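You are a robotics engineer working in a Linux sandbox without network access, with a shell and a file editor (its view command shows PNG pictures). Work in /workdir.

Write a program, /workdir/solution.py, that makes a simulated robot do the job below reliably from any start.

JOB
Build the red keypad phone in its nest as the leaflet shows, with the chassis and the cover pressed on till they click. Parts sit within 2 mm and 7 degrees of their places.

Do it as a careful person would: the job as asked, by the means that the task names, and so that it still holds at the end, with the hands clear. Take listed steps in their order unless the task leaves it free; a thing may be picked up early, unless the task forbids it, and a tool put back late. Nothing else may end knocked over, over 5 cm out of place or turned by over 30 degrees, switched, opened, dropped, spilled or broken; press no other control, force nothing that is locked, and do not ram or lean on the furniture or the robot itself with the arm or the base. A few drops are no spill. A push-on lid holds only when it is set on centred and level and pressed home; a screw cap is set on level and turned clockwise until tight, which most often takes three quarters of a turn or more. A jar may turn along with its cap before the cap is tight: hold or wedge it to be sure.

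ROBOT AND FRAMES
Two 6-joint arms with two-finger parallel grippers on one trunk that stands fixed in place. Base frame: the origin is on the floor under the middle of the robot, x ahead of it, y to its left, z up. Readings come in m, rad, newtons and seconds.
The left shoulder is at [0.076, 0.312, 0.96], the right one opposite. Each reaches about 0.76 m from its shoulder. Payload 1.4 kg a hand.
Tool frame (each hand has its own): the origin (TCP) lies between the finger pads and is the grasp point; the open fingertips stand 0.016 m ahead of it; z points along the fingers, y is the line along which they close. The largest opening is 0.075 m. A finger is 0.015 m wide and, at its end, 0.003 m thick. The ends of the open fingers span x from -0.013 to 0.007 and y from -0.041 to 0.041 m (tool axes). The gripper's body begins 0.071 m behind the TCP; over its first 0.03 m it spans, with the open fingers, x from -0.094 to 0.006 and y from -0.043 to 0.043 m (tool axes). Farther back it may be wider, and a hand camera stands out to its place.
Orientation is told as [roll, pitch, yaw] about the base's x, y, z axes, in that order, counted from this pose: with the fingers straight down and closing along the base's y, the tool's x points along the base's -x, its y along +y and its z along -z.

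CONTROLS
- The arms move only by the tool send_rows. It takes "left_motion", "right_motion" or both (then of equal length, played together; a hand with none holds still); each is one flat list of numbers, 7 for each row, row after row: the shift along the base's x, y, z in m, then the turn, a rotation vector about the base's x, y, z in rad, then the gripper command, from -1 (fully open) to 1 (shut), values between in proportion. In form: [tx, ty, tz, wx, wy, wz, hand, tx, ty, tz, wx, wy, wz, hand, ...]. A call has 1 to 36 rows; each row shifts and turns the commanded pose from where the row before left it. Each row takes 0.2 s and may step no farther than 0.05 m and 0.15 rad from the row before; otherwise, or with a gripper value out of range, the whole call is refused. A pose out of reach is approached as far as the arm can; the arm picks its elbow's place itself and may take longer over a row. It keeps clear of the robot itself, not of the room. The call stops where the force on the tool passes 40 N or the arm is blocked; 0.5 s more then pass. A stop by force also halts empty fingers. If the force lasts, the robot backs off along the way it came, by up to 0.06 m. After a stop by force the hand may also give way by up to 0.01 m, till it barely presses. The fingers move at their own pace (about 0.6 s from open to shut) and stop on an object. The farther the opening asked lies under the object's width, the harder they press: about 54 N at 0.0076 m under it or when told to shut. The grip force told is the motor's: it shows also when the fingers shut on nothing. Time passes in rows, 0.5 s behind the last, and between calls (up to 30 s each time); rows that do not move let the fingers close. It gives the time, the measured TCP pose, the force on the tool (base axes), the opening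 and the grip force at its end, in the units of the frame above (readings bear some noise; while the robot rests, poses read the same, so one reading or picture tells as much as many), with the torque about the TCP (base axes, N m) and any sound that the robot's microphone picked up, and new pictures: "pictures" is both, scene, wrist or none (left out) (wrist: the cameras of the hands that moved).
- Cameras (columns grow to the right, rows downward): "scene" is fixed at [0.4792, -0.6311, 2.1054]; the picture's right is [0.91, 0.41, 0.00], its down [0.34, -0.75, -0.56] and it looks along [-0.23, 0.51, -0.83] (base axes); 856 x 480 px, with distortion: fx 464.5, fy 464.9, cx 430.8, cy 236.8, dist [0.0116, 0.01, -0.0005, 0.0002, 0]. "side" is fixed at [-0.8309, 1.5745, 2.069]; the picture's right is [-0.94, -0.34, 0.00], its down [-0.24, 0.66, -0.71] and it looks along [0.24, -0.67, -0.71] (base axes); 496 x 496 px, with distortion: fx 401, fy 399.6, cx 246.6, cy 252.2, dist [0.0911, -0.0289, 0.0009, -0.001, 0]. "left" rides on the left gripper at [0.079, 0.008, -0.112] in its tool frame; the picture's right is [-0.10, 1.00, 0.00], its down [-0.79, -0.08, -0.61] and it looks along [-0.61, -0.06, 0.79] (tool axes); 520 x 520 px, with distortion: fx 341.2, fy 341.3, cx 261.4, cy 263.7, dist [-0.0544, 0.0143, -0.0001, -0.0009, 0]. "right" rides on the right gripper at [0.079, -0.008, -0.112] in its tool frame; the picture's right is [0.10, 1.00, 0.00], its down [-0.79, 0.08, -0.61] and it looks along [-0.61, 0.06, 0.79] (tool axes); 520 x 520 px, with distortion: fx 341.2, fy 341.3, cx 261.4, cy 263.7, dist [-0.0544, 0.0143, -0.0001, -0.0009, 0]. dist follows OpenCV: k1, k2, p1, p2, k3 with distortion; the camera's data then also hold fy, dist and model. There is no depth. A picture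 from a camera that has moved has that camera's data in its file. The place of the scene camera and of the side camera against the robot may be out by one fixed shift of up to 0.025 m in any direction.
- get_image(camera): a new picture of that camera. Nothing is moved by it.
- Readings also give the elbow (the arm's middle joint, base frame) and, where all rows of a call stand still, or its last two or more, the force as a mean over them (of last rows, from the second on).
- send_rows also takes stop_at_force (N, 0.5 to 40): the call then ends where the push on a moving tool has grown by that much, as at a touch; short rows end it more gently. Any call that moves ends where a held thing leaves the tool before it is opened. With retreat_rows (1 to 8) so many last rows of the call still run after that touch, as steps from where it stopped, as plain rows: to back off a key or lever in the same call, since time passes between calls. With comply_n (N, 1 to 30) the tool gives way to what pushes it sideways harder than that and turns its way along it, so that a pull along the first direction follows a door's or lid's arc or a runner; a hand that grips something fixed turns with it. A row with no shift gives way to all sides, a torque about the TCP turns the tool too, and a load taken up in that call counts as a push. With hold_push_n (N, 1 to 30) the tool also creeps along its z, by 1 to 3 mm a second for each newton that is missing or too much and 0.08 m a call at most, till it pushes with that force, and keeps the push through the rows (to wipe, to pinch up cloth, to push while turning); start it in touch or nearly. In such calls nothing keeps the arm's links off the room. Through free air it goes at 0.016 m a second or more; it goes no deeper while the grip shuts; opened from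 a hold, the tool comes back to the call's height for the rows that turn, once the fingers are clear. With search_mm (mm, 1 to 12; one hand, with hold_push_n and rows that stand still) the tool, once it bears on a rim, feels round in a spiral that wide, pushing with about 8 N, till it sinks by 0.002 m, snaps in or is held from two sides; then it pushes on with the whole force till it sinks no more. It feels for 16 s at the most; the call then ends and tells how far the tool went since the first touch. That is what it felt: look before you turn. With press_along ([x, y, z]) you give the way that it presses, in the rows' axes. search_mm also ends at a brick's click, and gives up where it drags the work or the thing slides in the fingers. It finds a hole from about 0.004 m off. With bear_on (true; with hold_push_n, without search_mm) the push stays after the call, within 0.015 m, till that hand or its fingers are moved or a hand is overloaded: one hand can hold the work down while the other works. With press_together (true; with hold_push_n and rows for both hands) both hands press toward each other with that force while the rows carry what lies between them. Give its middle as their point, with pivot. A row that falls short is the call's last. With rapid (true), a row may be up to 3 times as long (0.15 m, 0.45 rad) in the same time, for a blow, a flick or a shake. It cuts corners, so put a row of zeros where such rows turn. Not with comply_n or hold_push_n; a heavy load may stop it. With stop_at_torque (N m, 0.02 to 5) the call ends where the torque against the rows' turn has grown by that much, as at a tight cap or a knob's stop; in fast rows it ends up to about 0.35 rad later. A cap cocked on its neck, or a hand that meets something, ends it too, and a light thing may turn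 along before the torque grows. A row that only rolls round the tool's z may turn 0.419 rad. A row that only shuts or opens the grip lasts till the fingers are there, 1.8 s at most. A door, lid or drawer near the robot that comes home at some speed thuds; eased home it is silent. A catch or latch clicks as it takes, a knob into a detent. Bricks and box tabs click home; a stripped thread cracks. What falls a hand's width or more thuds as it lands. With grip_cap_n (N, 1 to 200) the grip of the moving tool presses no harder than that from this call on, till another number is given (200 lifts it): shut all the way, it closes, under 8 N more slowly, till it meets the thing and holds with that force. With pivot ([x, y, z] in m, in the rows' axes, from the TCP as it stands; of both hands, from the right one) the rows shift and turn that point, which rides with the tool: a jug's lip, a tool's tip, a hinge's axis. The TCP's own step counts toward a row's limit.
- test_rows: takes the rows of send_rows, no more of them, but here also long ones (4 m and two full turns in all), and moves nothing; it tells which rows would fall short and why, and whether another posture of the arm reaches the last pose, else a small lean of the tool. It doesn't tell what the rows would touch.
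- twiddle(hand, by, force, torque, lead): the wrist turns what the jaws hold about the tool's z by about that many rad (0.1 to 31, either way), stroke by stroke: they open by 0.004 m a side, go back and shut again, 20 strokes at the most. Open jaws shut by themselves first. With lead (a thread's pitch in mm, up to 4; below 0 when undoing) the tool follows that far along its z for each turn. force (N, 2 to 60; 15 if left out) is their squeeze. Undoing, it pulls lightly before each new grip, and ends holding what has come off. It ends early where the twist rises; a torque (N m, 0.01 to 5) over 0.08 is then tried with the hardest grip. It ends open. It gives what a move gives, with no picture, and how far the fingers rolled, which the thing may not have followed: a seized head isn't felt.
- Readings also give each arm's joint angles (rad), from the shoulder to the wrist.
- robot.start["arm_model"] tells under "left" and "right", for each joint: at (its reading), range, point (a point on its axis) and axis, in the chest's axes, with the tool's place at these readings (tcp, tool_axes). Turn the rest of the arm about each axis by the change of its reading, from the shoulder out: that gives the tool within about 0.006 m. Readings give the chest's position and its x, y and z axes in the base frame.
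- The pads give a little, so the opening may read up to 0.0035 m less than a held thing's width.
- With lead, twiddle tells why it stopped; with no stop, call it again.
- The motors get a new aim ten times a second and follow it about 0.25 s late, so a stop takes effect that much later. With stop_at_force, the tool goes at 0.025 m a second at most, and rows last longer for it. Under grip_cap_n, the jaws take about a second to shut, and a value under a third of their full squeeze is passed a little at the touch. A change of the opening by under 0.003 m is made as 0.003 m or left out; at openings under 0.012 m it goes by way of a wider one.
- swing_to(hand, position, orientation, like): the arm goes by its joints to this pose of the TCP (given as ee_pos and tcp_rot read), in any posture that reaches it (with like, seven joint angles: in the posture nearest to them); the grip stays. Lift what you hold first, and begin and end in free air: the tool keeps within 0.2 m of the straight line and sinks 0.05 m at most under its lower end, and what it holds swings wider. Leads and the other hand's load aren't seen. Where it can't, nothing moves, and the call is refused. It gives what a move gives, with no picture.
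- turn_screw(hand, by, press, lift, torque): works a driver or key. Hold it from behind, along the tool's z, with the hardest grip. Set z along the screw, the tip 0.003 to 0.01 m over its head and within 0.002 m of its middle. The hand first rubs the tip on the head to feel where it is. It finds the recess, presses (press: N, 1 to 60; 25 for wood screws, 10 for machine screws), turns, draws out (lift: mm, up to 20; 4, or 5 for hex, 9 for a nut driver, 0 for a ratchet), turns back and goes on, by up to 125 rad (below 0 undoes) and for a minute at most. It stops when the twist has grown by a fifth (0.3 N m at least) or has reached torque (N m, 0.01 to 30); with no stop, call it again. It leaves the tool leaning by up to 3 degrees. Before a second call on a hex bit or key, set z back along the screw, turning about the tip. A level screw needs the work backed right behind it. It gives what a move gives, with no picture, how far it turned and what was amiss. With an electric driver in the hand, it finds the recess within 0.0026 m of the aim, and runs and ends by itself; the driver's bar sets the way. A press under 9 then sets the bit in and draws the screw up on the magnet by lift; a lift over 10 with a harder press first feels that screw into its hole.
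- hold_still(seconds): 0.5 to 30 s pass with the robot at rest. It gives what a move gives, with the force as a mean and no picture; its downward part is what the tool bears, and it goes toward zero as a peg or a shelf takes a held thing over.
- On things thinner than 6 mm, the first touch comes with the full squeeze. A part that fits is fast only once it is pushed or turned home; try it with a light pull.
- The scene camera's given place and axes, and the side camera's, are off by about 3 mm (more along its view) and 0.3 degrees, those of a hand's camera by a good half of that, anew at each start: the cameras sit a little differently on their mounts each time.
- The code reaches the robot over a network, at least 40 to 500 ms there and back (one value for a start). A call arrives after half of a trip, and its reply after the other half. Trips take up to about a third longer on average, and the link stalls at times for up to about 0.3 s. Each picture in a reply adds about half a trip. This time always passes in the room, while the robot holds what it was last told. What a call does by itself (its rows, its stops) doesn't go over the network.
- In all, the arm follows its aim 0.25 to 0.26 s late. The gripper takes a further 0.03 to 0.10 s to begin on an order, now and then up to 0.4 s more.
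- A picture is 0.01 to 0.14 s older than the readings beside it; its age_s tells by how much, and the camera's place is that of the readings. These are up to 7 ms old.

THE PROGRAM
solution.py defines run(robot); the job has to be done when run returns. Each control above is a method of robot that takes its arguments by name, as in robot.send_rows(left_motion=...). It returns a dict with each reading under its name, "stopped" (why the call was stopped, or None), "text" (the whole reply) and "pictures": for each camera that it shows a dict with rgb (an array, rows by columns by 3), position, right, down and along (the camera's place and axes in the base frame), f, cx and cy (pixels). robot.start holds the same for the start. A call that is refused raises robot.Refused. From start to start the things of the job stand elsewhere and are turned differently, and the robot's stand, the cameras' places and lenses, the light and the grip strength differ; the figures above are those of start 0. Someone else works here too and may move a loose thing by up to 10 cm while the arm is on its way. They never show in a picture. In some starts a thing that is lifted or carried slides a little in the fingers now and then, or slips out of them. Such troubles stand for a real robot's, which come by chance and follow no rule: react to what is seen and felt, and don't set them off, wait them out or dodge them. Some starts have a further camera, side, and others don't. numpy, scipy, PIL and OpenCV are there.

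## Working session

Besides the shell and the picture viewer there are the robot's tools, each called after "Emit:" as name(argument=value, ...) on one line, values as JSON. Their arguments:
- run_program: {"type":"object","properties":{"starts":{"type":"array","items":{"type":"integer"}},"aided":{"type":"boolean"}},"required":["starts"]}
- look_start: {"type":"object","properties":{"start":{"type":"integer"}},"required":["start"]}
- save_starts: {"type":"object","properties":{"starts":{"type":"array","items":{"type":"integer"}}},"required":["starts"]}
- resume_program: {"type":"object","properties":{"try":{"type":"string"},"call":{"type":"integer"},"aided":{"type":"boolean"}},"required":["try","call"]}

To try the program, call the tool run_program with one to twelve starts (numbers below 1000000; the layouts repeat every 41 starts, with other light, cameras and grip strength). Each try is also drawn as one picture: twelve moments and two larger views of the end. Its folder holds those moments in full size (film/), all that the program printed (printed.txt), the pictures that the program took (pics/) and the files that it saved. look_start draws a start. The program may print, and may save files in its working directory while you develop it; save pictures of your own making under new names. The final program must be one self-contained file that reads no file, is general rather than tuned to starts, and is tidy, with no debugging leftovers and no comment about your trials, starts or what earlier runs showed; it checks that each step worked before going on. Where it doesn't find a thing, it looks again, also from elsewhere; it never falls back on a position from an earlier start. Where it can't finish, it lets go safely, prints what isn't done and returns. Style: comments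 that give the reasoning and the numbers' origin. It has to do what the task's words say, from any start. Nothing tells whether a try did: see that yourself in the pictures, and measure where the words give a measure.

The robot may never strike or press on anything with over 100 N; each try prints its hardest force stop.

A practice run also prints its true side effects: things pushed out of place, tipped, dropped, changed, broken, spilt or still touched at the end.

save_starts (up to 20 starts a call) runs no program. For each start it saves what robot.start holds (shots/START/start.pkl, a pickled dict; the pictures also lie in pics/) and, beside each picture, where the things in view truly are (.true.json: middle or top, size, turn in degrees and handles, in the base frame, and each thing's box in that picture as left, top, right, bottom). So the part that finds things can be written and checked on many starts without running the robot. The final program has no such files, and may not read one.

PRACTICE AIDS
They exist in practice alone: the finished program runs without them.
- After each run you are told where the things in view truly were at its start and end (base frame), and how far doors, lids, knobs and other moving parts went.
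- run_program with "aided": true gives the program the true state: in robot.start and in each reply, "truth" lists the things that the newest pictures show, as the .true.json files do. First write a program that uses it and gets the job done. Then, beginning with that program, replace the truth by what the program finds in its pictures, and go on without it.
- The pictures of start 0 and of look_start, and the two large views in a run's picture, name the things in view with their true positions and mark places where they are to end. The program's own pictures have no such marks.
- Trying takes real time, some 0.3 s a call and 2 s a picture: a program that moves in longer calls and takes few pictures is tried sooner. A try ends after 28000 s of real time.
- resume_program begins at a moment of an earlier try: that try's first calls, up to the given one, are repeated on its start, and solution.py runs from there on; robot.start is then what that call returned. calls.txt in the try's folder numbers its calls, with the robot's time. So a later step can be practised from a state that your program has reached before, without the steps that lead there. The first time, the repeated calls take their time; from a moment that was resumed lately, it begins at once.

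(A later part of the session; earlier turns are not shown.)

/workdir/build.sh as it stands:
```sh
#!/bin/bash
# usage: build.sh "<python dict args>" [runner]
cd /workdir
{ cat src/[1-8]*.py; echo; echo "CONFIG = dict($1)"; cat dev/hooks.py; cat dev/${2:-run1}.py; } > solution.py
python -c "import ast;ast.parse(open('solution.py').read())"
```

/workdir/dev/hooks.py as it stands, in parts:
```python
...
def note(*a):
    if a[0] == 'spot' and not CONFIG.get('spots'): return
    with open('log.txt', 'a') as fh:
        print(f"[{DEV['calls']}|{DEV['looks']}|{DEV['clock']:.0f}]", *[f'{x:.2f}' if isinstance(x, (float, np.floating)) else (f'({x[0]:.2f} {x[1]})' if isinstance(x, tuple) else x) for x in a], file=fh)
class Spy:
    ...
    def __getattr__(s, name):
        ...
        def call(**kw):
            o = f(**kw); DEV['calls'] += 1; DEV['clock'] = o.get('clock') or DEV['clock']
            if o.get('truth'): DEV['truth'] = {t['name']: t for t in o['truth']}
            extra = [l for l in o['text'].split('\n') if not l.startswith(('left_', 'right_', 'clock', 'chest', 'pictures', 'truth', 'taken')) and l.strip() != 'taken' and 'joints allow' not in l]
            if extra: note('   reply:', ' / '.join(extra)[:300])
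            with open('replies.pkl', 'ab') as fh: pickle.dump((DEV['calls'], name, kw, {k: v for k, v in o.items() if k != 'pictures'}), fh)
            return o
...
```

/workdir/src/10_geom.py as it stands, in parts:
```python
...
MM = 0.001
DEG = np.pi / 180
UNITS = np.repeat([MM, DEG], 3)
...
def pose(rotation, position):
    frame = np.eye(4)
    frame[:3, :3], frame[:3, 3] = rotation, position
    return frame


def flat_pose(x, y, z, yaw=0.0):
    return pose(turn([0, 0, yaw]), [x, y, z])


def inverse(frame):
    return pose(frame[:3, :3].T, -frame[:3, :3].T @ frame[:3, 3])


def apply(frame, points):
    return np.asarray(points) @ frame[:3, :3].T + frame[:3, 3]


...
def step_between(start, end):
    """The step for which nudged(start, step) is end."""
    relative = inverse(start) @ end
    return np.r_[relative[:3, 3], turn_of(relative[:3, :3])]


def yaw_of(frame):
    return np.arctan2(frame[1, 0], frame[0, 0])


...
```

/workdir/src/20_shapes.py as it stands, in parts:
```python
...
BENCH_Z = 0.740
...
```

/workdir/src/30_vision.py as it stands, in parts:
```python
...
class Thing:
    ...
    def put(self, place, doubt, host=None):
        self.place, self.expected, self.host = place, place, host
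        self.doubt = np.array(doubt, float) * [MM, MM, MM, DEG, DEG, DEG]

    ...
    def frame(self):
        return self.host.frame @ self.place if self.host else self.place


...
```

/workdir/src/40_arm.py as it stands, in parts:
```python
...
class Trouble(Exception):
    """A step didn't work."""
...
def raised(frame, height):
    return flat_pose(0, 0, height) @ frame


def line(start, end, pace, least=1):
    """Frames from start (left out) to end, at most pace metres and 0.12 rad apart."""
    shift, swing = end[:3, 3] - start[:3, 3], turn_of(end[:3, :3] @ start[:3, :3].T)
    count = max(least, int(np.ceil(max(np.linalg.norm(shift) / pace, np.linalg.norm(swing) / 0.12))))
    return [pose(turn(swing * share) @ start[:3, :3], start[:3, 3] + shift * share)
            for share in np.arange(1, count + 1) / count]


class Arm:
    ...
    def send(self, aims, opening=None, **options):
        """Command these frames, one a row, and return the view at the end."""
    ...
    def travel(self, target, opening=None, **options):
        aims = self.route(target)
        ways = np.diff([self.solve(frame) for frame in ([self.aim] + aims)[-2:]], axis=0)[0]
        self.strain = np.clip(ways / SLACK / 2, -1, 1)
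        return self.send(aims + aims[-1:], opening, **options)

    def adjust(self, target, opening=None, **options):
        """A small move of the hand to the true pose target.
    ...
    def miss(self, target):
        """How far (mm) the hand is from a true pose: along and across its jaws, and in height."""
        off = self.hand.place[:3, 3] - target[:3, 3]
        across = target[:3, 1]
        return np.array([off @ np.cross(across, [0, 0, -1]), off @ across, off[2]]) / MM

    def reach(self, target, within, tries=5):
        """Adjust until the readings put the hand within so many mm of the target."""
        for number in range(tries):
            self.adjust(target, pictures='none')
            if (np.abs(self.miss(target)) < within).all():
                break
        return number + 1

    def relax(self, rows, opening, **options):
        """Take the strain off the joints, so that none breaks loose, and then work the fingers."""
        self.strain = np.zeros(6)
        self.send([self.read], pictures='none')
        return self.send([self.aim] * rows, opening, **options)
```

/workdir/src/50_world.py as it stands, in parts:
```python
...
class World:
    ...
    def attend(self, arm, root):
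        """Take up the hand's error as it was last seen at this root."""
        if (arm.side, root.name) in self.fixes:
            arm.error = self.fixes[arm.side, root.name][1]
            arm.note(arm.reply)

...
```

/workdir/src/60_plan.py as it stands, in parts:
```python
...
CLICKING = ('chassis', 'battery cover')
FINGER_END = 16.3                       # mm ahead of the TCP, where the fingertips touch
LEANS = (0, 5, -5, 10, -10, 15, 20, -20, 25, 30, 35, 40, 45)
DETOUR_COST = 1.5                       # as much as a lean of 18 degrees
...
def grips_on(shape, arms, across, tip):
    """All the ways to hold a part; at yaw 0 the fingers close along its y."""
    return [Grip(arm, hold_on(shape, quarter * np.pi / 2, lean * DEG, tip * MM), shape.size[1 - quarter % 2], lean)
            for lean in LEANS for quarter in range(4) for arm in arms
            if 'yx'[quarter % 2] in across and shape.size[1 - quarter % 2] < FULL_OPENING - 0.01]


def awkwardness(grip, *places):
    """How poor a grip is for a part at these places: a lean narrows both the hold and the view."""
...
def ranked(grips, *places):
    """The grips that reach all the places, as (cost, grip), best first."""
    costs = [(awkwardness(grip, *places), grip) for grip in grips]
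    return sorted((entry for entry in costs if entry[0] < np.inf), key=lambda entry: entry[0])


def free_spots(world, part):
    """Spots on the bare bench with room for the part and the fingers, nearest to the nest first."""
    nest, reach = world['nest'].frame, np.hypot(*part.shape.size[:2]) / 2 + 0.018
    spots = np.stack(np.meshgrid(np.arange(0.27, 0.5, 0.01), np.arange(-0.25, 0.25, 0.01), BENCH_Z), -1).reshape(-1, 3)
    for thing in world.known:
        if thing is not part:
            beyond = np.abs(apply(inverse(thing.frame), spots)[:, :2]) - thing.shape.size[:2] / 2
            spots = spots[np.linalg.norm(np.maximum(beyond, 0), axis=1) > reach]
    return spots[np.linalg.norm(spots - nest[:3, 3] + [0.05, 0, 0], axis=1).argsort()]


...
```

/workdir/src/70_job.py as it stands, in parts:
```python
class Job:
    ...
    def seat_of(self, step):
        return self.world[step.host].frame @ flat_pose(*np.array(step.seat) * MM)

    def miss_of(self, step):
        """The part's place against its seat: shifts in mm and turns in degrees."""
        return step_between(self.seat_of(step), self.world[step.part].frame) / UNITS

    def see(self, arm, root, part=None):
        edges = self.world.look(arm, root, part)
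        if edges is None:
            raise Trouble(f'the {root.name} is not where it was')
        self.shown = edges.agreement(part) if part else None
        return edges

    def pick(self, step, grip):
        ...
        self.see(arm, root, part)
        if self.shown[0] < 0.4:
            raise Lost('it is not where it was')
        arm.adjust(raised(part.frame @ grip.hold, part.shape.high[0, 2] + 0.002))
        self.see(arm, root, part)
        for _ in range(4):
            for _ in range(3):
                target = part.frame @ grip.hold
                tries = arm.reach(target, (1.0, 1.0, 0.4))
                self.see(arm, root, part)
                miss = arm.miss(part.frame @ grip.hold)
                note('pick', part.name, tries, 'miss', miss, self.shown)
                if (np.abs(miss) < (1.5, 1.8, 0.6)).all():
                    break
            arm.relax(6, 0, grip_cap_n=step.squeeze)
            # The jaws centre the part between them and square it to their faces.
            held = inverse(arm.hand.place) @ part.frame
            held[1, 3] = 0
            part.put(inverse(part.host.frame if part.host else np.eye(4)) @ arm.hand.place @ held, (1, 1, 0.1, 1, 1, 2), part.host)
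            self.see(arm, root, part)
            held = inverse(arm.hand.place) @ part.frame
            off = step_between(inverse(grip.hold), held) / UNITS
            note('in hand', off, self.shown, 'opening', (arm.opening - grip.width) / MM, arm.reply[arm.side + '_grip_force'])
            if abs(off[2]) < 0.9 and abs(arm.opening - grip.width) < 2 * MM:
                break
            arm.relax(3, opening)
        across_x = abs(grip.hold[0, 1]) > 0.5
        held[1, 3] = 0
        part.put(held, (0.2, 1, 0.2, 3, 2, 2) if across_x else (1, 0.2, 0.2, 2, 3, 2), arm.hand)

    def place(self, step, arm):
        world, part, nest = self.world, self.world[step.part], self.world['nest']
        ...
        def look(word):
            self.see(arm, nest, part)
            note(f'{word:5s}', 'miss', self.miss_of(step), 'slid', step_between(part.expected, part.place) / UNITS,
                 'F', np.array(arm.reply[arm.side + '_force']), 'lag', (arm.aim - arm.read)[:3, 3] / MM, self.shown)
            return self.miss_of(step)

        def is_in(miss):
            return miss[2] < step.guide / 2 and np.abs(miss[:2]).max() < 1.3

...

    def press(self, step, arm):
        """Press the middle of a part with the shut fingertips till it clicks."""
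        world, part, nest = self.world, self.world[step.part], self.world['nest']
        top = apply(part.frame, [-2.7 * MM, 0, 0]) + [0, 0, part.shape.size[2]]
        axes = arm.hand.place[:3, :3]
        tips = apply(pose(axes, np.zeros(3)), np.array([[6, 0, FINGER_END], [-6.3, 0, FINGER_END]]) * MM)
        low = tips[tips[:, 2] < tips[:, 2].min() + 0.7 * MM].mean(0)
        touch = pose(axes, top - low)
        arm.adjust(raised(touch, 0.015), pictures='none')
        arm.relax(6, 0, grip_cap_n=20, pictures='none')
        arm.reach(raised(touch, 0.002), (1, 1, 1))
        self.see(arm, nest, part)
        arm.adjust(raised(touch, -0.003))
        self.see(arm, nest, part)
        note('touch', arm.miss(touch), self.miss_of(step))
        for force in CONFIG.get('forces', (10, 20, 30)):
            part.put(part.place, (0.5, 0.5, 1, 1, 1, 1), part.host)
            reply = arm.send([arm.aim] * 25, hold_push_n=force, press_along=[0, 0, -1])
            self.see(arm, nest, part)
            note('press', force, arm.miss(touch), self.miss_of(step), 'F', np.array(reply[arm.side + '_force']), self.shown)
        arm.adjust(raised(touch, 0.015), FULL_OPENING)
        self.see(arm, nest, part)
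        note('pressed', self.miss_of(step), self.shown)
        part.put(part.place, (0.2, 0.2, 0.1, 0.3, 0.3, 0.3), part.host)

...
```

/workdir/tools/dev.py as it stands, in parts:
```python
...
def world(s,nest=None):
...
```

```bash
cd /workdir && python - <<'EOF'
p='src/60_plan.py'; s=open(p).read()
a=s.index('def free_spots')
s=s[:a]+'''def stages(world, part):
    """For twelve turns of the part, the place nearest to the nest's front with room for it and the fingers."""
    length, width = sorted(part.shape.size[:2])[::-1]
    spine = np.linspace(-0.5, 0.5, 5)[:, None] * (length - width) * np.eye(3)[part.shape.size[:2].argmax()]
    spots = np.stack(np.meshgrid(np.arange(0.25, 0.55, 0.01), np.arange(-0.4, 0.4, 0.01), BENCH_Z), -1).reshape(-1, 3)
    spots = spots[np.linalg.norm(spots - world['nest'].frame[:3, 3] + [0.07, 0, 0], axis=1).argsort()]
    for yaw in np.arange(12) * 30 * DEG:
        points = spots[:, None] + apply(flat_pose(0, 0, 0, yaw), spine)
        clear = np.ones(len(spots), bool)
        for thing in world.known:
            if thing is not part:
                beyond = np.abs(apply(inverse(thing.frame), points)[..., :2]) - thing.shape.size[:2] / 2
                clear &= np.linalg.norm(np.maximum(beyond, 0), axis=2).min(1) > width / 2 + 0.02
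        if clear.any():
            yield flat_pose(*spots[clear.argmax()], yaw)


def plan(world, step, seat):
    """The grip for the part where it lies, and where to put it down for a better one (None: straight to its seat)."""
    part, arms = world[step.part], world.arms.values()
    fitting = ranked(grips_on(part.shape, arms, step.across, step.tip), seat)
    options = [(cost, grip, None) for cost, grip in ranked([grip for _, grip in fitting], part.frame, seat)]
    # What is thin can't be taken up from the bench again.
    if step.tip > 0 and not (options and options[0][0] < fitting[0][0] + DETOUR_COST):
        fetching = ranked(grips_on(part.shape, arms, 'xy', 0.5), part.frame)[:4]
        for stage in stages(world, part):
            onward = ranked([grip for _, grip in fitting[:3]], stage, seat)
            way = np.linalg.norm((stage - seat)[:2, 3])
            options += [(DETOUR_COST + onward[0][0] + 0.15 * awkwardness(grip, part.frame, stage) + 2 * way, grip, stage)
                        for _, grip in fetching if onward]
    cost, grip, stage = min(options, key=lambda option: option[0], default=(np.inf, None, None))
    if cost == np.inf:
        raise Trouble('no hand reaches it')
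    return grip, stage
'''
s=s.replace("LEANS = (0, 5, -5, 10, -10, 15, 20, -20, 25, 30, 35, 40, 45)","LEANS = (0, 5, -5, 10, -10, 15, 20, -20, 25, 30, 35, 40)")
open(p,'w').write(s)
EOF
export OMP_NUM_THREADS=1 OPENBLAS_NUM_THREADS=1; (python tools/d3.py 0 12 2 > /tmp/a.txt &  python tools/d3.py 33 6 7  > /tmp/b.txt; wait); cat /tmp/a.txt /tmp/b.txt
```

```text
 0 30s shel:ly5 micr:lx15 earp:lx20 keyp:ly10 disp:ly0 boar:ly5 chas:ly10 moto:rx20>(0.40,0.06)ly5 lamp:rx25>(0.40,0.06)ly5 came:rx25>(0.40,0.06)lx5 aeri:rx15 loud:ry0>(0.40,0.06)ly5 card:rx25 batt:ry0>(0.39,0.06)ly10 cove:ry0>(0.36,0.06)ly5
12 20s shel:ly5 micr:ly15 earp:ly0 keyp:ly10 disp:ly5 boar:ly5 chas:ry-5 moto:ry0 lamp:ry5 came:rx5 aeri:ry0 loud:ry0 card:rx0 batt:ry0 cove:ry0>(0.28,-0.04)ry0
 2 14s shel:ly0 micr:ly5 earp:ly0 keyp:ly5 disp:ly0 boar:ly0 chas:ry0 moto:ry5 lamp:ry10 came:rx5 aeri:ry0 loud:ry5 card:rx0 batt:ry0 cove:ry20>(0.26,0.01)ly0
33 31s shel:ly15 micr:lx25>(0.42,0.01)ry10 earp:lx25>(0.42,0.01)lx10 keyp:ly20 disp:ly10 boar:ly15 chas:ry20 moto:rx15>(0.42,0.01)ly15 lamp:rx20>(0.42,0.01)ly-5 came:rx20>(0.41,0.01)lx10 aeri:rx10 loud:ry0>(0.41,0.01)ly10 card:rx20 batt:ry15 cove:NONE
 6 22s shel:ry10 micr:ly0>(0.32,-0.09)ry0 earp:lx5 keyp:ly0>(0.30,-0.09)ry0 disp:ly10 boar:ly15 chas:ry0 moto:ry0 lamp:ry0 came:rx0 aeri:ry0 loud:ry0 card:rx0 batt:ry0 cove:ry0
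 7 21s shel:ly5 micr:lx15 earp:ly0 keyp:ly10 disp:ly5 boar:ly5 chas:ly5 moto:rx20>(0.36,0.01)ly5 lamp:rx20>(0.36,0.01)ly0 came:rx25>(0.36,0.01)lx0 aeri:ry0 loud:ry15 card:rx15 batt:ry5 cove:ry10
```

View /workdir/shots/33/pics/000_scene.png

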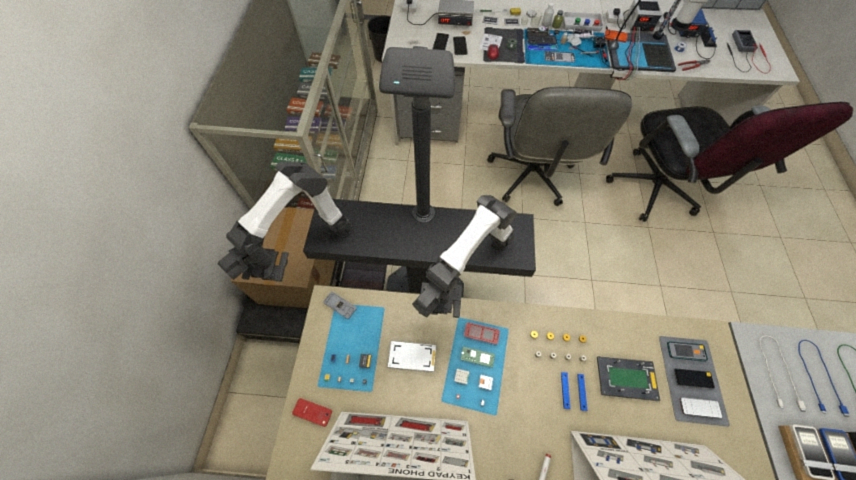

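```bash
cd /workdir && python - <<'EOF'
p='src/70_job.py'; s=open(p).read()
a=s.index('    def press(')
s=s[:a]+'''    def set_down(self, step, arm, stage):
        """Leave the part on the bench by the nest, for another grip."""
        world, part, nest = self.world, self.world[step.part], self.world['nest']
        world.attend(arm, nest)
        arm.travel(raised(stage, 0.018) @ inverse(part.place))
        self.see(arm, nest, part)
        for _ in range(3):
            arm.adjust(raised(stage, -0.002) @ inverse(part.place))
            self.see(arm, nest, part)
            note('stage', step_between(stage, part.frame) / UNITS, self.shown)
            if part.frame[2, 3] < BENCH_Z + 1.5 * MM:
                break
        arm.relax(3, arm.opening + 0.008)
        lying = flat_pose(*part.frame[:2, 3], BENCH_Z, yaw_of(part.frame))
        part.put(inverse(nest.frame) @ lying, (1.5, 1.5, 0.3, 0.3, 0.3, 4), nest)
        arm.adjust(raised(arm.hand.place, 0.018))
        self.see(arm, nest, part)
        note('staged', step_between(part.expected, part.place) / UNITS, self.shown)
        part.put(part.place, (1.5, 1.5, 0.1, 0.1, 0.1, 3), nest)

    def press(self, step, arm):
        """Press the middle of a part with the shut fingertips till it clicks."""
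        world, part, nest = self.world, self.world[step.part], self.world['nest']
        top = apply(part.frame, [-2.7 * MM, 0, 0]) + [0, 0, part.shape.size[2]]
        axes = arm.hand.place[:3, :3]
        tips = apply(pose(axes, np.zeros(3)), np.array([[6, 0, FINGER_END], [-6.3, 0, FINGER_END]]) * MM)
        low = tips[tips[:, 2] < tips[:, 2].min() + 0.7 * MM].mean(0)
        touch = pose(axes, top - low)
        arm.adjust(raised(touch, 0.015), pictures='none')
        arm.relax(6, 0, grip_cap_n=20, pictures='none')
        arm.reach(raised(touch, 0.002), (1.5, 1.5, 1.5))
        self.see(arm, nest, part)
        arm.adjust(raised(touch, -0.002))
        self.see(arm, nest, part)
        note('touch', arm.miss(touch), self.miss_of(step))
        part.put(part.place, (0.5, 0.5, 1, 1, 1, 1), part.host)
        reply = arm.send(line(arm.aim, raised(arm.aim, -0.14), 0.02), stop_at_force=33)
        self.see(arm, nest, part)
        note('press', arm.miss(touch), self.miss_of(step), 'F', np.array(reply[arm.side + '_force']), self.shown)
        arm.adjust(raised(touch, 0.02))
        self.see(arm, nest, part)
        note('pressed', self.miss_of(step), self.shown)
        part.put(part.place, (0.2, 0.2, 0.1, 0.3, 0.3, 0.3), part.host)

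    def assemble(self, step):
        for _ in range(3):
            grip, stage = plan(self.world, step, self.seat_of(step))
            note('grip', grip.arm.side, 'xy'[int(abs(grip.hold[0, 1]) < 0.5)], grip.lean, 'direct' if stage is None else 'staged')
            self.pick(step, grip)
            if stage is None:
                break
            self.set_down(step, grip.arm, stage)
        self.place(step, grip.arm)
        if step.part in CLICKING:
            self.press(step, grip.arm)
'''
s=s.replace('''            if abs(off[2]) < 0.9 and abs(arm.opening - grip.width) < 2 * MM:''','''            if abs(off[2]) < 1.0 and -3.8 * MM < arm.opening - grip.width < 1.5 * MM:''')
s=s.replace('''                tries = arm.reach(target, (1.0, 1.0, 0.4))''','''                tries = arm.reach(target, (1.2, 1.5, 0.5))''')
s=s.replace('''(np.abs(miss) < (1.5, 1.8, 0.6))''','''(np.abs(miss) < (1.6, 2.2, 0.7))''')
s=s.replace('''        part.put(held, (0.2, 1, 0.2, 3, 2, 2) if across_x else (1, 0.2, 0.2, 2, 3, 2), arm.hand)
''','''        part.put(held, (0.2, 1, 0.2, 3, 2, 2) if across_x else (1, 0.2, 0.2, 2, 3, 2), arm.hand)
        self.tip = step.tip - off[2]
''')
s=s.replace('''np.array(arm.reply[arm.side + '_force']), 'lag', (arm.aim - arm.read)[:3, 3] / MM, self.shown)''','''np.array(arm.reply[arm.side + '_force']), 'lag', (arm.aim - arm.read)[:3, 3] / MM, self.shown, 'tip', self.tip)''')
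s=s.replace("return miss[2] < step.guide / 2 and","return miss[2] < step.guide / 2 + max(0, -self.tip) * (step.part == 'test card') * 1.5 and")
open(p,'w').write(s)
p='dev/hooks.py'; s=open(p).read()
s=s.replace("and 'joints allow' not in l]","and 'joints allow' not in l and 'stops so far' not in l]")
open(p,'w').write(s)
EOF
./build.sh "pecks=3"; grep -n "stops so far" runs/017_start45/log.txt | head -2
```

```text
88:[238|93|461]    reply: stops so far: 1, the hardest at 40 N / stopped in row 3 (left hand): the force on the tool passed its limit at 40 N (the readings are from after the stop); the commanded pose is now the measured one
92:[239|94|468]    reply: stops so far: 1, the hardest at 40 N
```

Emit:
run_program(starts=[45,7,46])

```text
start 45: the program ran to its end; ended at 907 s after 458 calls; force stops 0; side effects: none; picture: runs/021_start45/film.png
truly, at the start (base frame, m): face shell middle [0.263, 0.246, 0.755], turned -92.0 degrees; earpiece middle [0.494, 0.28, 0.752], turned -92.0 degrees; display middle [0.428, 0.283, 0.752], turned -92.0 degrees; keypad middle [0.425, 0.199, 0.752], turned -92.0 degrees; microphone middle [0.491, 0.196, 0.752], turned -92.0 degrees; main board middle [0.349, 0.243, 0.751], turned -92.0 degrees; camera middle [0.441, -0.149, 0.753], turned -88.0 degrees; torch lamp middle [0.443, -0.193, 0.753], turned -88.0 degrees; loudspeaker middle [0.378, -0.276, 0.753], turned -88.0 degrees; vibration motor middle [0.445, -0.237, 0.753], turned -88.0 degrees; small battery middle [0.373, -0.162, 0.753], turned -88.0 degrees; aerial middle [0.376, -0.224, 0.753], turned -88.0 degrees; test card middle [0.446, -0.281, 0.75], turned -88.0 degrees; chassis middle [0.239, 0.016, 0.746], turned 28.0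 degrees; battery cover middle [0.516, 0.047, 0.744], turned -91.0 degrees; blue parts mat middle [0.324, -0.22, 0.745], turned -88.0 degrees
truly, at the end (base frame, m): face shell middle [0.384, 0.01, 0.753], turned -90.0 degrees; display middle [0.384, 0.034, 0.752], turned -90.0 degrees; keypad middle [0.384, -0.013, 0.752], turned -90.0 degrees; main board middle [0.384, 0.011, 0.756], turned -90.0 degrees; chassis middle [0.384, 0.01, 0.758], turned -91.0 degrees; battery cover middle [0.384, 0.011, 0.765], turned -91.0 degrees; blue parts mat middle [0.371, 0.242, 0.745], turned -92.0 degrees; blue parts mat middle [0.324, -0.22, 0.745], turned -88.0 degrees; keypad phone leaflet middle [0.712, 0.061, 0.873], turned -95.0 degrees; stop sleeve middle [0.339, 0.454, 0.752], turned -90.0 degrees; thumb nut middle [0.269, 0.444, 0.747], turned -90.0 degrees

start 7: the program ran to its end; ended at 353 s after 171 calls; force stops 0; side effects: kp frame is still touched; picture: runs/021_start7/film.png
truly, at the start (base frame, m): face shell middle [0.28, 0.222, 0.755], turned -78.0 degrees; earpiece middle [0.496, 0.313, 0.752], turned -78.0 degrees; display middle [0.431, 0.299, 0.752], turned -78.0 degrees; keypad middle [0.449, 0.217, 0.752], turned -78.0 degrees; main board middle [0.364, 0.241, 0.751], turned -78.0 degrees; camera middle [0.606, -0.177, 0.753], turned -98.0 degrees; torch lamp middle [0.6, -0.221, 0.753], turned -98.0 degrees; loudspeaker middle [0.521, -0.291, 0.753], turned -98.0 degrees; vibration motor middle [0.594, -0.264, 0.753], turned -98.0 degrees; small battery middle [0.537, -0.178, 0.753], turned -98.0 degrees; aerial middle [0.528, -0.239, 0.753], turned -98.0 degrees; test card middle [0.587, -0.308, 0.75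], turned -98.0 degrees; chassis middle [0.296, -0.01, 0.746], turned -63.0 degrees; battery cover middle [0.403, -0.215, 0.747], turned -115.0 degrees; blue parts mat middle [0.385, 0.246, 0.745], turned -78.0 degrees; thumb nut middle [0.319, 0.444, 0.747], turned -90.0 degrees
truly, at the end (base frame, m): face shell middle [0.434, 0.01, 0.753], turned -90.0 degrees; earpiece middle [0.435, 0.063, 0.752], turned -90.0 degrees; main board middle [0.435, 0.01, 0.756], turned -90.0 degrees; camera middle [0.606, -0.177, 0.753], turned -98.0 degrees; torch lamp middle [0.6, -0.221, 0.753], turned -98.0 degrees; loudspeaker middle [0.521, -0.291, 0.753], turned -98.0 degrees; vibration motor middle [0.594, -0.264, 0.753], turned -98.0 degrees; small battery middle [0.537, -0.178, 0.753], turned -98.0 degrees; aerial middle [0.528, -0.239, 0.753], turned -98.0 degrees; test card middle [0.587, -0.308, 0.75], turned -98.0 degrees; chassis middle [0.435, 0.01, 0.759], turned -90.0 degrees; battery cover middle [0.403, -0.215, 0.747], turned -115.0 degrees; blue parts mat middle [0.385, 0.246, 0.745], turned -78.0 degrees; blue parts mat middle [0.478, -0.226, 0.745], turned -98.0 degrees; keypad phone leaflet middle [0.766, 0.024, 0.873], turned -94.0 degrees; stop sleeve middle [0.389, 0.454, 0.752], turned -90.0 degrees
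Traceback (most recent call last):
  File "solution.py", line 1315, in run
    job.assemble(STEPS[i])
    ~~~~~~~~~~~~^^^^^^^^^^
  File "solution.py", line 1248, in assemble
    self.place(step, grip.arm)
    ~~~~~~~~~~^^^^^^^^^^^^^^^^
  File "solution.py", line 1178, in place
    arm.reach(goal(step.guide + 1.5), (0.6, 0.6, 1.0), 4)
    ~~~~~~~~~^^^^^^^^^^^^^^^^^^^^^^^^^^^^^^^^^^^^^^^^^^^^
  File "solution.py", line 815, in reach
    self.adjust(target, pictures='none')
    ~~~~~~~~~~~^^^^^^^^^^^^^^^^^^^^^^^^^
  File "solution.py", line 804, in adjust
    return self.send(aims + aims[-1:] * ('pictures' not in options), opening, **options)
           ~~~~~~~~~^^^^^^^^^^^^^^^^^^^^^^^^^^^^^^^^^^^^^^^^^^^^^^^^^^^^^^^^^^^^^^^^^^^^
  File "solution.py", line 750, in send
    raise Lost('it slipped out of the fingers')
<run_path>.Lost: it slipped out of the fingers

start 46: the program ran to its end; ended at 363 s after 102 calls; force stops 0; side effects: none; picture: runs/021_start46/film.png
truly, at the start (base frame, m): face shell middle [0.245, 0.265, 0.755], turned -110.0 degrees; earpiece middle [0.475, 0.224, 0.752], turned -110.0 degrees; display middle [0.413, 0.247, 0.752], turned -110.0 degrees; keypad middle [0.384, 0.168, 0.752], turned -110.0 degrees; microphone middle [0.446, 0.145, 0.752], turned -110.0 degrees; main board middle [0.325, 0.235, 0.751], turned -110.0 degrees; camera middle [0.484, -0.142, 0.753], turned -90.0 degrees; torch lamp middle [0.484, -0.186, 0.753], turned -90.0 degrees; loudspeaker middle [0.416, -0.266, 0.753], turned -90.0 degrees; vibration motor middle [0.484, -0.23, 0.753], turned -90.0 degrees; small battery middle [0.416, -0.152, 0.753], turned -90.0 degrees; aerial middle [0.416, -0.214, 0.753], turned -90.0 degrees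; test card middle [0.484, -0.274, 0.75], turned -90.0 degrees; chassis middle [0.254, -0.054, 0.746], turned 22.0 degrees; battery cover middle [0.457, -0.353, 0.744], turned 160.0 degrees; blue parts mat middle [0.346, 0.227, 0.745], turned -110.0 degrees
truly, at the end (base frame, m): face shell middle [0.245, 0.265, 0.755], turned -110.0 degrees; earpiece middle [0.475, 0.224, 0.752], turned -110.0 degrees; display middle [0.413, 0.247, 0.752], turned -110.0 degrees; keypad middle [0.384, 0.168, 0.752], turned -110.0 degrees; main board middle [0.325, 0.235, 0.751], turned -110.0 degrees; camera middle [0.484, -0.142, 0.753], turned -90.0 degrees; loudspeaker middle [0.416, -0.266, 0.753], turned -90.0 degrees; vibration motor middle [0.484, -0.23, 0.753], turned -90.0 degrees; small battery middle [0.416, -0.152, 0.753], turned -90.0 degrees; aerial middle [0.416, -0.214, 0.753], turned -90.0 degrees; test card middle [0.484, -0.274, 0.75], turned -90.0 degrees; chassis middle [0.254, -0.054, 0.746], turned 22.0 degrees; battery cover middle [0.457, -0.353, 0.744], turned 160.0 degrees; blue parts mat middle [0.364, -0.208, 0.745], turned -90.0 degrees; blue parts mat middle [0.346, 0.227, 0.745], turned -110.0 degrees; keypad phone leaflet middle [0.678, -0.063, 0.873], turned -102.0 degrees
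Traceback (most recent call last):
  File "solution.py", line 1315, in run
    job.assemble(STEPS[i])
    ~~~~~~~~~~~~^^^^^^^^^^
  File "solution.py", line 1248, in assemble
    self.place(step, grip.arm)
    ~~~~~~~~~~^^^^^^^^^^^^^^^^
  File "solution.py", line 1178, in place
    arm.reach(goal(step.guide + 1.5), (0.6, 0.6, 1.0), 4)
    ~~~~~~~~~^^^^^^^^^^^^^^^^^^^^^^^^^^^^^^^^^^^^^^^^^^^^
  File "solution.py", line 815, in reach
    self.adjust(target, pictures='none')
    ~~~~~~~~~~~^^^^^^^^^^^^^^^^^^^^^^^^^
  File "solution.py", line 795, in adjust
    raise Trouble('it is out of reach')
<run_path>.Trouble: it is out of reach
```

```bash
cd /workdir && cat > tools/lg.sh <<'EOF'
#!/bin/bash
# lg.sh RUN [from-step [to-step]]: compact log
f=$(ls -d /workdir/runs/$1*|head -1)/log.txt
sed -n "/=== step ${2:-0} /,/=== step ${3:-99} /p" $f | sed -E 's/ +/ /g; s/\[ /[/g; s/ F \[[^]]*\]//; s/^\[([0-9]+)\|([0-9]+)\|[0-9]+\]/\1|\2/; s/ miss//; s/-0\.0/0/g; s/([ [])0\.0/\10/g; s/([ [-])0\./\1./g' | cut -c1-200
EOF
chmod +x tools/lg.sh; tools/lg.sh 021_start45 6; tools/lg.sh 021_start46; tools/lg.sh 021_start7 6
```

```text
137|62 === step 6 chassis
137|62 grip left y 0 direct
139|64 weak look chassis (0.60 240)
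141|65 pick chassis 1 [.7 1.0 -.5] (0.66 277)
143|66 in hand [.8 -.2 .4 -.3 -.1 .4] (0.64 253) opening -.50 21.60
144|67 over [2.6 .6 22.9 .7 -.1 -.3] slid [-.1 -.1 0 .4 .1 0] lag [-1.3 2.2 -4.7] (0.67 255) tip 1.64
149|68 hover [-.3 1.4 4.2 .3 -.3 .2] slid [-.1 -.1 0 .4 0 0] lag [-.4 .2 1.1] (0.64 239) tip 1.64
154|69 hover [2.1 1.1 5.7 .3 -.2 .1] slid [-.1 -.1 0 .3 .1 0] lag [1.8 -.6 -.6] (0.63 234) tip 1.64
156|70 hover [.8 -.1 4.6 .2 -.2 0] slid [-.1 0 0 .5 .1 .1] lag [.3 1.8 1.6] (0.63 241) tip 1.64
157|71 down [.1 .1 .2 .1 -.2 -.1] slid [-.1 -.1 0 .3 0 0] lag [1.1 2.6 -2.7] (0.64 239) tip 1.64
160|72 left [.1 .2 0 .3 -.7 -.3] slid [-.5 .1 0 .1 -.4 -.1] lag [.5 -.6 4.3] (0.70 242) tip 1.64
169|74 touch [-.5 .2 -.5] [.1 .2 0 .3 -.7 -.3]
170|74 reply: heard: snap / stopped in row 6 (left hand): the force on the tool changed by as much as was asked; the commanded pose now lies on the row's line, as far along as the tool got
170|75 press [1.3 -2.5 .3] [-.1 0 -.8 .1 -.6 -.6] (0.65 152)
171|76 pressed [-.1 .1 -.8 .1 -.3 -.5] (0.67 158)
171|76 === step 7 vibration motor
171|76 grip right y 5 direct
178|79 pick vibration motor 3 [-.6 -.6 -.5] (0.84 106)
180|80 in hand [.2 -.2 .1 .1 .1 -.1] (0.83 73) opening -.70 12.10
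181|81 over [4.7 3.4 18.4 .2 -.1 0] slid [0 0 0 .1 .7 .1] lag [-1.5 -3.4 -3.1] (0.79 65) tip 1.66
186|82 hover [.6 .1 1.1 .2 .4 .2] slid [-.1 0 0 .1 1.1 .2] lag [.1 -2.0 1.7] (1.00 50) tip 1.66
187|83 down [.1 .1 1.1 -.3 0 -.4] slid [-.1 0 0 .1 1.1 .1] lag [.1 -2.2 -2.9] (0.78 50) tip 1.66
188|84 slide [.3 .3 .3 0 -.2 -.2] slid [-.1 0 0 0 .8 0] lag [-.7 -2.2 -4.8] (0.96 48) tip 1.66
191|85 left [1.0 .1 .3 .1 .3 1.0] slid [.9 .9 -.1 .3 .6 1.2] lag [1.8 -.3 4.8] (0.93 76) tip 1.66
191|85 === step 8 torch lamp
191|85 grip right x 10 direct
195|88 pick torch lamp 1 [1.1 -1.4 -.2] (0.96 76)
197|89 in hand [0 2.8 -.5 .8 .2 .2] (0.78 37) opening -.60 10.60
198|90 over [-3.2 -.7 20.2 .4 .4 .2] slid [0 0 0 .6 0 -.1] lag [-.1 -2.2 -2.2] (0.77 27) tip 2.66
203|91 hover [-.4 .3 2.0 .1 .2 -.1] slid [0 .1 0 .6 -.1 .1] lag [-.3 -1.2 -1.0] (0.78 27) tip 2.66
204|92 down [-.1 -.1 1.2 -1.0 .2 .1] slid [0 -.1 0 -.4 -.1 .1] lag [1.1 -1.1 -2.2] (0.93 33) tip 2.66
205|93 slide [.4 .5 .7 .5 0 .2] slid [0 .1 0 .4 0 0] lag [-.3 -.1 .6] (0.93 32) tip 2.66
208|94 left [.5 -.5 1.2 .4 .4 0] slid [.6 -1.6 -.3 0 .2 -.1] lag [.9 .1 4.9] (0.97 59) tip 2.66
208|94 === step 9 camera
208|94 grip right x 5 direct
212|97 pick camera 1 [-.8 -.5 -.4] (1.00 46)
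214|98 in hand [-.4 -1.1 .5 .2 -.3 .3] (1.00 12) opening -.70 11.50
215|99 over [-3.8 .7 23.3 -.1 .6 0] slid [0 0 0 0 -.1 .1] lag [-.2 -3.0 -4.4] (1.00 10) tip 1.58
220|100 hover [-1.8 -.2 3.7 .2 .4 .1] slid [0 .1 0 0 0 0] lag [-1.0 -3.2 -1.8] (0.55 6) tip 1.58
225|101 hover [.5 -1.4 2.4 -.3 -.3 0] slid [0 .1 0 0 0 0] lag [-.7 -2.7 2.1] (1.00 11) tip 1.58
230|102 hover [-1.1 .8 2.9 0 .2 -.1] slid [0 .1 0 0 0 0] lag [.8 -3.0 -1.2] (0.82 9) tip 1.58
231|103 down [-1.1 .8 2.8 0 .3 -.1] slid [0 .1 0 0 0 0] lag [-.3 -3.9 -5.3] (0.73 8) tip 1.58
232|104 slide [-1.1 .8 2.8 .1 .3 -.1] slid [0 0 0 0 -.1 .1] lag [-.4 -5.0 -6.3] (0.73 8) tip 1.58
233|105 slide [-1.0 .7 2.9 .1 .3 -.1] slid [0 0 0 0 0 0] lag [-1.2 -7.1 -8.3] (0.73 8) tip 1.58
238|106 hover [1.4 -.9 2.6 -.1 -.4 -.2] slid [0 .1 0 0 0 0] lag [2.6 .4 3.1] (1.00 11) tip 1.58
243|107 hover [-1.2 .8 3.5 .1 .1 -.3] slid [0 0 0 0 0 0] lag [1.1 .1 2.0] (0.18 2) tip 1.58
248|108 hover [-.4 .1 2.5 -.1 -.3 .2] slid [0 0 0 0 -.1 .1] lag [-.6 -2.0 -2.1] (0.64 7) tip 1.58
249|109 down [0 -.2 2.0 0 0 .1] slid [0 .1 0 0 -.1 .1] lag [.4 -.9 -2.4] (0.64 7) tip 1.58
250|110 slide [0 -.2 1.9 0 .1 0] slid [0 0 0 0 0 .1] lag [.6 -1.3 -6.4] (1.00 11) tip 1.58
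251|111 slide [0 -.2 2.0 0 0 0] slid [0 .1 0 0 -.1 .1] lag [1.6 -1.7 -7.0] (1.00 11) tip 1.58
256|112 hover [.5 .2 2.2 0 -.1 .1] slid [0 .1 0 0 0 0] lag [.6 -2.8 -3.5] (0.45 5) tip 1.58
257|113 down [.5 .2 2.0 -.2 -.3 0] slid [0 0 0 0 -.1 .1] lag [.4 -2.7 -7.7] (0.64 7) tip 1.58
258|114 slide [.5 .2 2.0 .3 .3 0] slid [0 .1 0 0 -.1 .1] lag [1.6 -.8 -4.1] (0.64 7) tip 1.58
259|115 slide [.5 .2 2.0 -.3 -.3 0] slid [0 0 0 0 0 0] lag [.3 -1.3 -8.8] (0.55 6) tip 1.58
262|116 left [-.1 -1.4 2.7 -.2 .1 -.4] slid [.2 -1.2 -.2 0 .4 -.5] lag [.1 -.1 4.7] (0.66 31) tip 1.58
262|116 === step 10 aerial
262|116 grip right y 0 direct
270|119 pick aerial 5 [.7 -.6 -.7] (0.67 56)
273|120 pick aerial 2 [.5 -.4 .2] (0.68 57)
275|121 in hand [-.7 -.3 -1.0 -.5 0 -1.6] (0.62 42) opening -.50 11.60
276|122 over [-2.9 1.0 19.7 -.3 -.8 -.7] slid [0 0 0 -.1 -.2 -.3] lag [1.0 -1.6 -2.7] (0.61 42) tip 3.18
279|123 hover [-.8 -2.1 1.9 -.2 -.4 .3] slid [.1 0 0 -.2 -.4 -.3] lag [.4 -2.4 2.3] (0.61 42) tip 3.18
284|124 weak look nest (0.60 201)
284|124 hover [1.1 .1 3.6 -.2 .1 .1] slid [0 0 0 -.2 -.1 -.2] lag [3.2 -1.1 3.9] (0.61 42) tip 3.18
286|125 hover [1.4 .6 4.0 .1 0 -.1] slid [-.1 0 0 -.2 -.1 -.2] lag [1.4 -.2 1.2] (0.61 42) tip 3.18
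287|126 weak look nest (0.60 200)
287|126 down [-.6 2.4 2.1 .4 .1 -.2] slid [0 0 0 -.2 -.3 -.3] lag [.2 -.3 -3.0] (0.60 41) tip 3.18
288|127 weak look nest (0.59 202)
288|127 slide [-.7 2.2 2.0 .4 .2 .1] slid [0 0 0 -.1 -.3 -.1] lag [-3.8 -3.0 -5.2] (0.61 42) tip 3.18
289|128 slide [-.8 2.0 2.0 .2 0 .1] slid [.1 0 0 -.1 -.3 -.1] lag [-4.7 -3.2 -6.2] (0.61 42) tip 3.18
294|129 hover [.7 0 2.4 .1 -.3 .1] slid [.1 0 0 -.2 -.3 -.3] lag [1.4 .1 2.6] (0.61 42) tip 3.18
295|130 down [-.1 -.7 -.7 .2 .3 .1] slid [-.1 0 0 -.2 0 -.3] lag [.6 -.6 -1.9] (0.55 34) tip 3.18
298|131 left [-.2 -.1 -.2 .4 .7 .4] slid [.2 .6 0 .1 .7 .3] lag [1.1 .4 5.0] (0.93 68) tip 3.18
298|131 === step 11 loudspeaker
298|131 grip right y 5 direct
305|134 pick loudspeaker 4 [1.1 -.3 -.4] (0.87 133)
307|135 in hand [-1.4 -.1 .5 .3 -.3 .4] (0.72 83) opening -.40 14.20
308|136 over [-.3 .3 20.5 -.1 -1.2 .6] slid [0 0 0 .3 -.7 .3] lag [-.1 -3.3 -3.2] (0.50 59) tip 1.74
313|137 hover [.4 -1.2 2.2 -.8 -.6 -.7] slid [0 0 0 -.2 -.8 -.4] lag [2.2 -4.4 -1.9] (0.59 56) tip 1.74
317|138 hover [.6 -.3 4.0 -.5 .7 0] slid [0 0 0 -.4 -.5 -.7] lag [-2.2 -2.8 -4.9] (0.62 69) tip 1.74
318|139 down [.4 .6 1.2 .4 -.1 .6] slid [.1 0 0 0 -.5 -.2] lag [-.5 -.8 -5.2] (0.58 61) tip 1.74
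319|140 slide [.6 .6 1.3 .2 .1 -.2] slid [.1 0 0 .1 -.3 -.2] lag [-1.2 -1.8 -6.6] (0.59 63) tip 1.74
320|141 slide [.6 .5 1.3 0 -.2 -.2] slid [.1 0 0 0 -.4 -.3] lag [-1.3 -1.3 -7.9] (0.56 58) tip 1.74
325|142 hover [-1.0 -.6 3.2 -.3 .2 -.1] slid [0 0 0 -.2 -.3 -.6] lag [1.9 -1.8 .5] (0.76 88) tip 1.74
326|143 down [-1.2 -.4 2.8 -.3 .3 -.2] slid [-.1 0 0 -.3 -.4 -.7] lag [-.2 -4.1 -9.3] (0.60 66) tip 1.74
327|144 slide [-2.0 -.3 2.1 -.2 .2 0] slid [-.1 0 0 -.3 -.2 -.7] lag [.5 -5.1 -9.1] (0.63 71) tip 1.74
328|145 slide [-2.2 -.2 1.9 .1 .6 0] slid [-.1 0 0 -.3 -.2 -.7] lag [1.4 -5.7 -6.5] (0.47 51) tip 1.74
333|146 hover [.8 .2 4.2 0 -.3 0] slid [0 0 0 -.4 -.4 -.7] lag [-.1 -1.1 -1.8] (0.60 67) tip 1.74
334|147 down [.5 .6 1.0 .5 -.1 .6] slid [.1 0 0 .1 -.2 -.2] lag [-.6 -1.9 -5.7] (0.48 51) tip 1.74
337|148 left [1.7 -.4 1.9 .4 1.5 -.6] slid [3.3 -1.8 -.5 -.2 1.6 -1.2] lag [2.2 .4 6.7] (0.90 142) tip 1.74
337|148 === step 12 test card
337|148 grip right x 0 direct
343|151 pick test card 3 [-.2 -1.2 -.5] (0.95 146)
345|152 in hand [.1 .7 -.8 -.1 0 -1.6] (0.60 40) opening -1.10 5.10
346|153 over [-4.9 -.5 23.9 -1.0 2.3 -1.3] slid [0 -.1 0 -.9 1.3 -1.3] lag [.1 -2.3 -3.1] (0.75 50) tip -1.04
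351|154 hover [-.3 -.4 3.5 1.1 -.6 .2] slid [0 -.1 0 .3 .7 -1.2] lag [2.5 -1.4 -.8] (0.83 50) tip -1.04
352|155 down [-1.0 1.0 3.3 1.3 .7 .1] slid [0 -.2 0 1.0 1.4 -1.6] lag [1.8 -2.5 -7.7] (0.84 56) tip -1.04
353|156 slide [-1.0 .9 3.5 -.1 .1 0] slid [0 -.2 0 .8 1.2 -1.3] lag [1.3 -4.5 -8.6] (0.75 50) tip -1.04
354|157 slide [-1.0 1.0 3.4 .1 .4 -.3] slid [0 -.2 0 1.0 1.4 -1.5] lag [0 -4.1 -7.2] (0.79 53) tip -1.04
359|158 hover [.5 1.0 3.3 .2 0 -.4] slid [0 -.2 0 .9 1.3 -1.9] lag [-1.4 -6.9 -8.3] (0.80 54) tip -1.04
362|159 hover [1.6 .7 3.1 -.3 .1 -1.2] slid [0 -.2 0 .8 1.6 -3.1] lag [0 -2.1 -5.3] (0.72 48) tip -1.04
367|160 hover [2.3 .8 3.0 -.1 -.9 2.6] slid [0 -.2 0 .9 .9 -.5] lag [.7 -.1 -5.8] (0.78 53) tip -1.04
368|161 down [2.0 .4 2.7 -.3 -.2 -.1] slid [0 -.2 0 .7 .9 -.6] lag [1.8 2.0 -5.9] (0.82 55) tip -1.04
369|162 slide [2.1 .4 2.6 -.2 -.2 0] slid [0 -.1 0 .7 .9 -.5] lag [-.6 3.5 -11.1] (0.84 56) tip -1.04
370|163 slide [1.6 .4 2.8 .2 -.1 -1.1] slid [0 -.1 0 .9 1.0 -1.7] lag [-.9 5.1 -10.3] (0.81 54) tip -1.04
375|164 hover [-4.4 -.8 3.4 -1.9 .2 .5] slid [.1 .1 0 -1.0 1.3 -1.0] lag [1.7 -3.7 -3.6] (0.79 52) tip -1.04
379|165 hover [-1.2 -.1 3.5 1.9 -.7 .6] slid [0 -.1 0 .8 .7 -.6] lag [2.2 -8.2 -7.4] (0.71 49) tip -1.04
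384|166 hover [1.9 2.1 3.8 .2 -.3 -.2] slid [0 -.1 0 1.0 .8 -.5] lag [-1.7 0 -.9] (0.76 51) tip -1.04
385|167 down [1.4 1.6 1.7 .2 .1 -1.5] slid [0 -.2 0 .9 1.3 -1.9] lag [-4.5 -.9 -7.5] (0.76 51) tip -1.04
386|168 slide [1.5 1.8 1.9 -.1 0 .1] slid [0 -.1 0 1.1 1.3 -1.5] lag [-5.3 .4 -7.8] (0.81 54) tip -1.04
387|169 slide [1.5 1.8 1.9 .2 -.7 .6] slid [0 -.1 0 1.1 1.0 -1.1] lag [-6.2 1.4 -9.8] (0.79 53) tip -1.04
390|170 left [-.3 .8 2.8 1.5 .4 .2] slid [-1.4 -3.5 -.4 1.5 1.1 -.4] lag [.3 1.6 5.2] (0.96 108) tip -1.04
390|170 === step 13 small battery
390|170 grip right y 0 direct
396|173 pick small battery 3 [1.2 -.3 -.6] (0.94 118)
398|174 in hand [.9 -.1 -.4 0 .3 -.5] (0.92 87) opening -1.00 17.40
399|175 over [-1.8 .4 18.6 0 -.8 -.2] slid [0 0 0 0 .1 0] lag [-.8 -2.0 -2.3] (0.92 87) tip 2.79
404|176 hover [-1.8 -.2 3.9 .1 -.1 .3] slid [0 0 0 -.2 -.1 0] lag [.3 -2.0 2.2] (0.81 72) tip 2.79
409|177 hover [.4 -1.6 1.1 0 0 0] slid [0 -.1 0 0 .3 -.1] lag [3.1 -1.5 3.9] (0.87 68) tip 2.79
414|178 hover [2.0 -.3 1.6 .5 -.4 0] slid [0 -.1 0 .2 -.1 -.2] lag [1.1 -.7 2.0] (0.89 66) tip 2.79
415|179 down [-1.1 1.8 3.0 .1 -.1 .3] slid [0 0 0 0 0 0] lag [-.3 -1.1 -3.0] (0.80 63) tip 2.79
416|180 slide [-.1 -.7 .1 .1 .1 -.1] slid [0 -.1 0 .1 .1 -.1] lag [1.2 -.7 2.0] (0.89 65) tip 2.79
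419|181 left [.4 -.9 .4 .1 -.1 .4] slid [.9 1.1 -.2 .1 0 .2] lag [1.7 .8 4.5] (0.78 81) tip 2.79
419|181 === step 14 battery cover
419|181 grip left y -5 staged
426|184 pick battery cover 3 [-.6 .4 .4] (0.89 89)
428|185 in hand [-1.2 .1 -.4 0 -1.2 -.2] (0.87 79) opening -.50 24.60
430|187 stage [-.5 -.4 .3 .1 .4 -.2] (0.85 77)
433|188 staged [-.6 -2.0 -.1 0 -.2 0] (0.97 103)
433|188 grip left y 0 direct
438|191 pick battery cover 2 [.6 -.5 -.1] (0.92 122)
440|192 in hand [-.6 -.2 .5 -.8 .3 .4] (0.90 103) opening -.50 23.50
441|193 over [2.1 2.5 15.1 1.1 -1.6 -.4] slid [.1 -.1 0 0 -.1 .1] lag [-2.6 3.3 2.1] (0.91 103) tip 1.50
446|194 hover [.3 0 4.2 0 0 -.1] slid [0 -.1 0 -.1 -.1 0] lag [.4 3.0 6.5] (0.83 95) tip 1.50
447|195 down [.2 .9 1.3 .1 -.3 0] slid [0 -.2 0 -.1 -.1 0] lag [-1.7 4.0 1.0] (0.82 95) tip 1.50
450|196 left [-.2 .5 1.5 .1 .5 0] slid [-1.3 0 -.4 0 .7 .1] lag [-.2 1.5 9.8] (0.90 116) tip 1.50
456|198 touch [.6 0 -.1] [-.3 .6 1.5 .1 .4 0]
457|198 reply: stopped in row 6 (left hand): the force on the tool changed by as much as was asked; the commanded pose now lies on the row's line, as far along as the tool got
457|199 press [.1 -1.6 1.1] [0 .5 1.3 0 .5 .2] (0.86 93)
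458|200 pressed [-.3 .6 1.5 0 .3 .3] (0.91 97)
458|200 === step 15 end
7|6 === step 0 face shell
7|6 grip left y 0 direct
9|6 reply: left hand out of reach, approached as far as the arm can: row 21 (row 21: the arm would meet the robot's body; short by 004 m and 035 rad)
16|9 pick face shell 5 [-.5 -.9 42.7] (0.98 400)
22|10 pick face shell 5 [.4 -.7 43.6] (0.96 392)
28|11 pick face shell 5 [2.5 -.1 44.3] (0.96 383)
30|12 in hand [-.9 -2.3 -92.5 1.3 1.1 -1.9] (0.41 113) opening -54.00 .10
39|13 pick face shell 5 [-1.1 1.4 44.0] (0.48 196)
45|14 pick face shell 5 [1.4 -1.2 43.8] (0.46 188)
51|15 pick face shell 5 [1.1 -.7 44.0] (0.46 186)
53|16 in hand [1.3 .2 -92.1 1.4 1.1 -1.3] (0.32 82) opening -53.40 00
62|17 pick face shell 5 [2.0 -2.1 43.3] (0.49 199)
68|18 pick face shell 5 [1.4 -.1 44.2] (0.46 189)
74|19 pick face shell 5 [0 -.8 43.0] (0.47 194)
76|20 in hand [-.4 -3.2 -90.1 1.8 1.0 -2.4] (0.40 110) opening -54.20 .10
85|21 pick face shell 5 [.6 -1.1 43.5] (0.43 179)
91|22 pick face shell 5 [0 -.1 43.3] (0.44 182)
97|23 pick face shell 5 [-.9 .1 42.8] (0.46 187)
99|24 in hand [-2.0 -2.3 -86.5 1.8 .7 -1.9] (0.30 86) opening -54.20 .10
102|25 weak look nest (0.32 193)
102|25 over [5.2 5.8 67.0 -.6 -3.1 2.4] slid [.8 0 0 .2 -1.7 -.9] lag [-8.5 -.5 -49.0] (0.08 29) tip 87.53
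159|72 === step 6 chassis
159|72 grip left y 5 direct
167|75 pick chassis 5 [-1.3 0 -.6] (0.76 331)
169|76 in hand [-1.0 -.2 .6 -.2 .2 0] (0.73 305) opening -.50 26.70
170|77 over [3.5 .2 23.2 1.1 -.2 0] slid [-.1 -.1 -.1 .4 .1 0] lag [-1.2 1.7 -4.8] (0.73 287) tip 1.42
171|77 reply: stopped in row 5 (left hand): the held thing left the tool; the commanded pose is now the measured one
```

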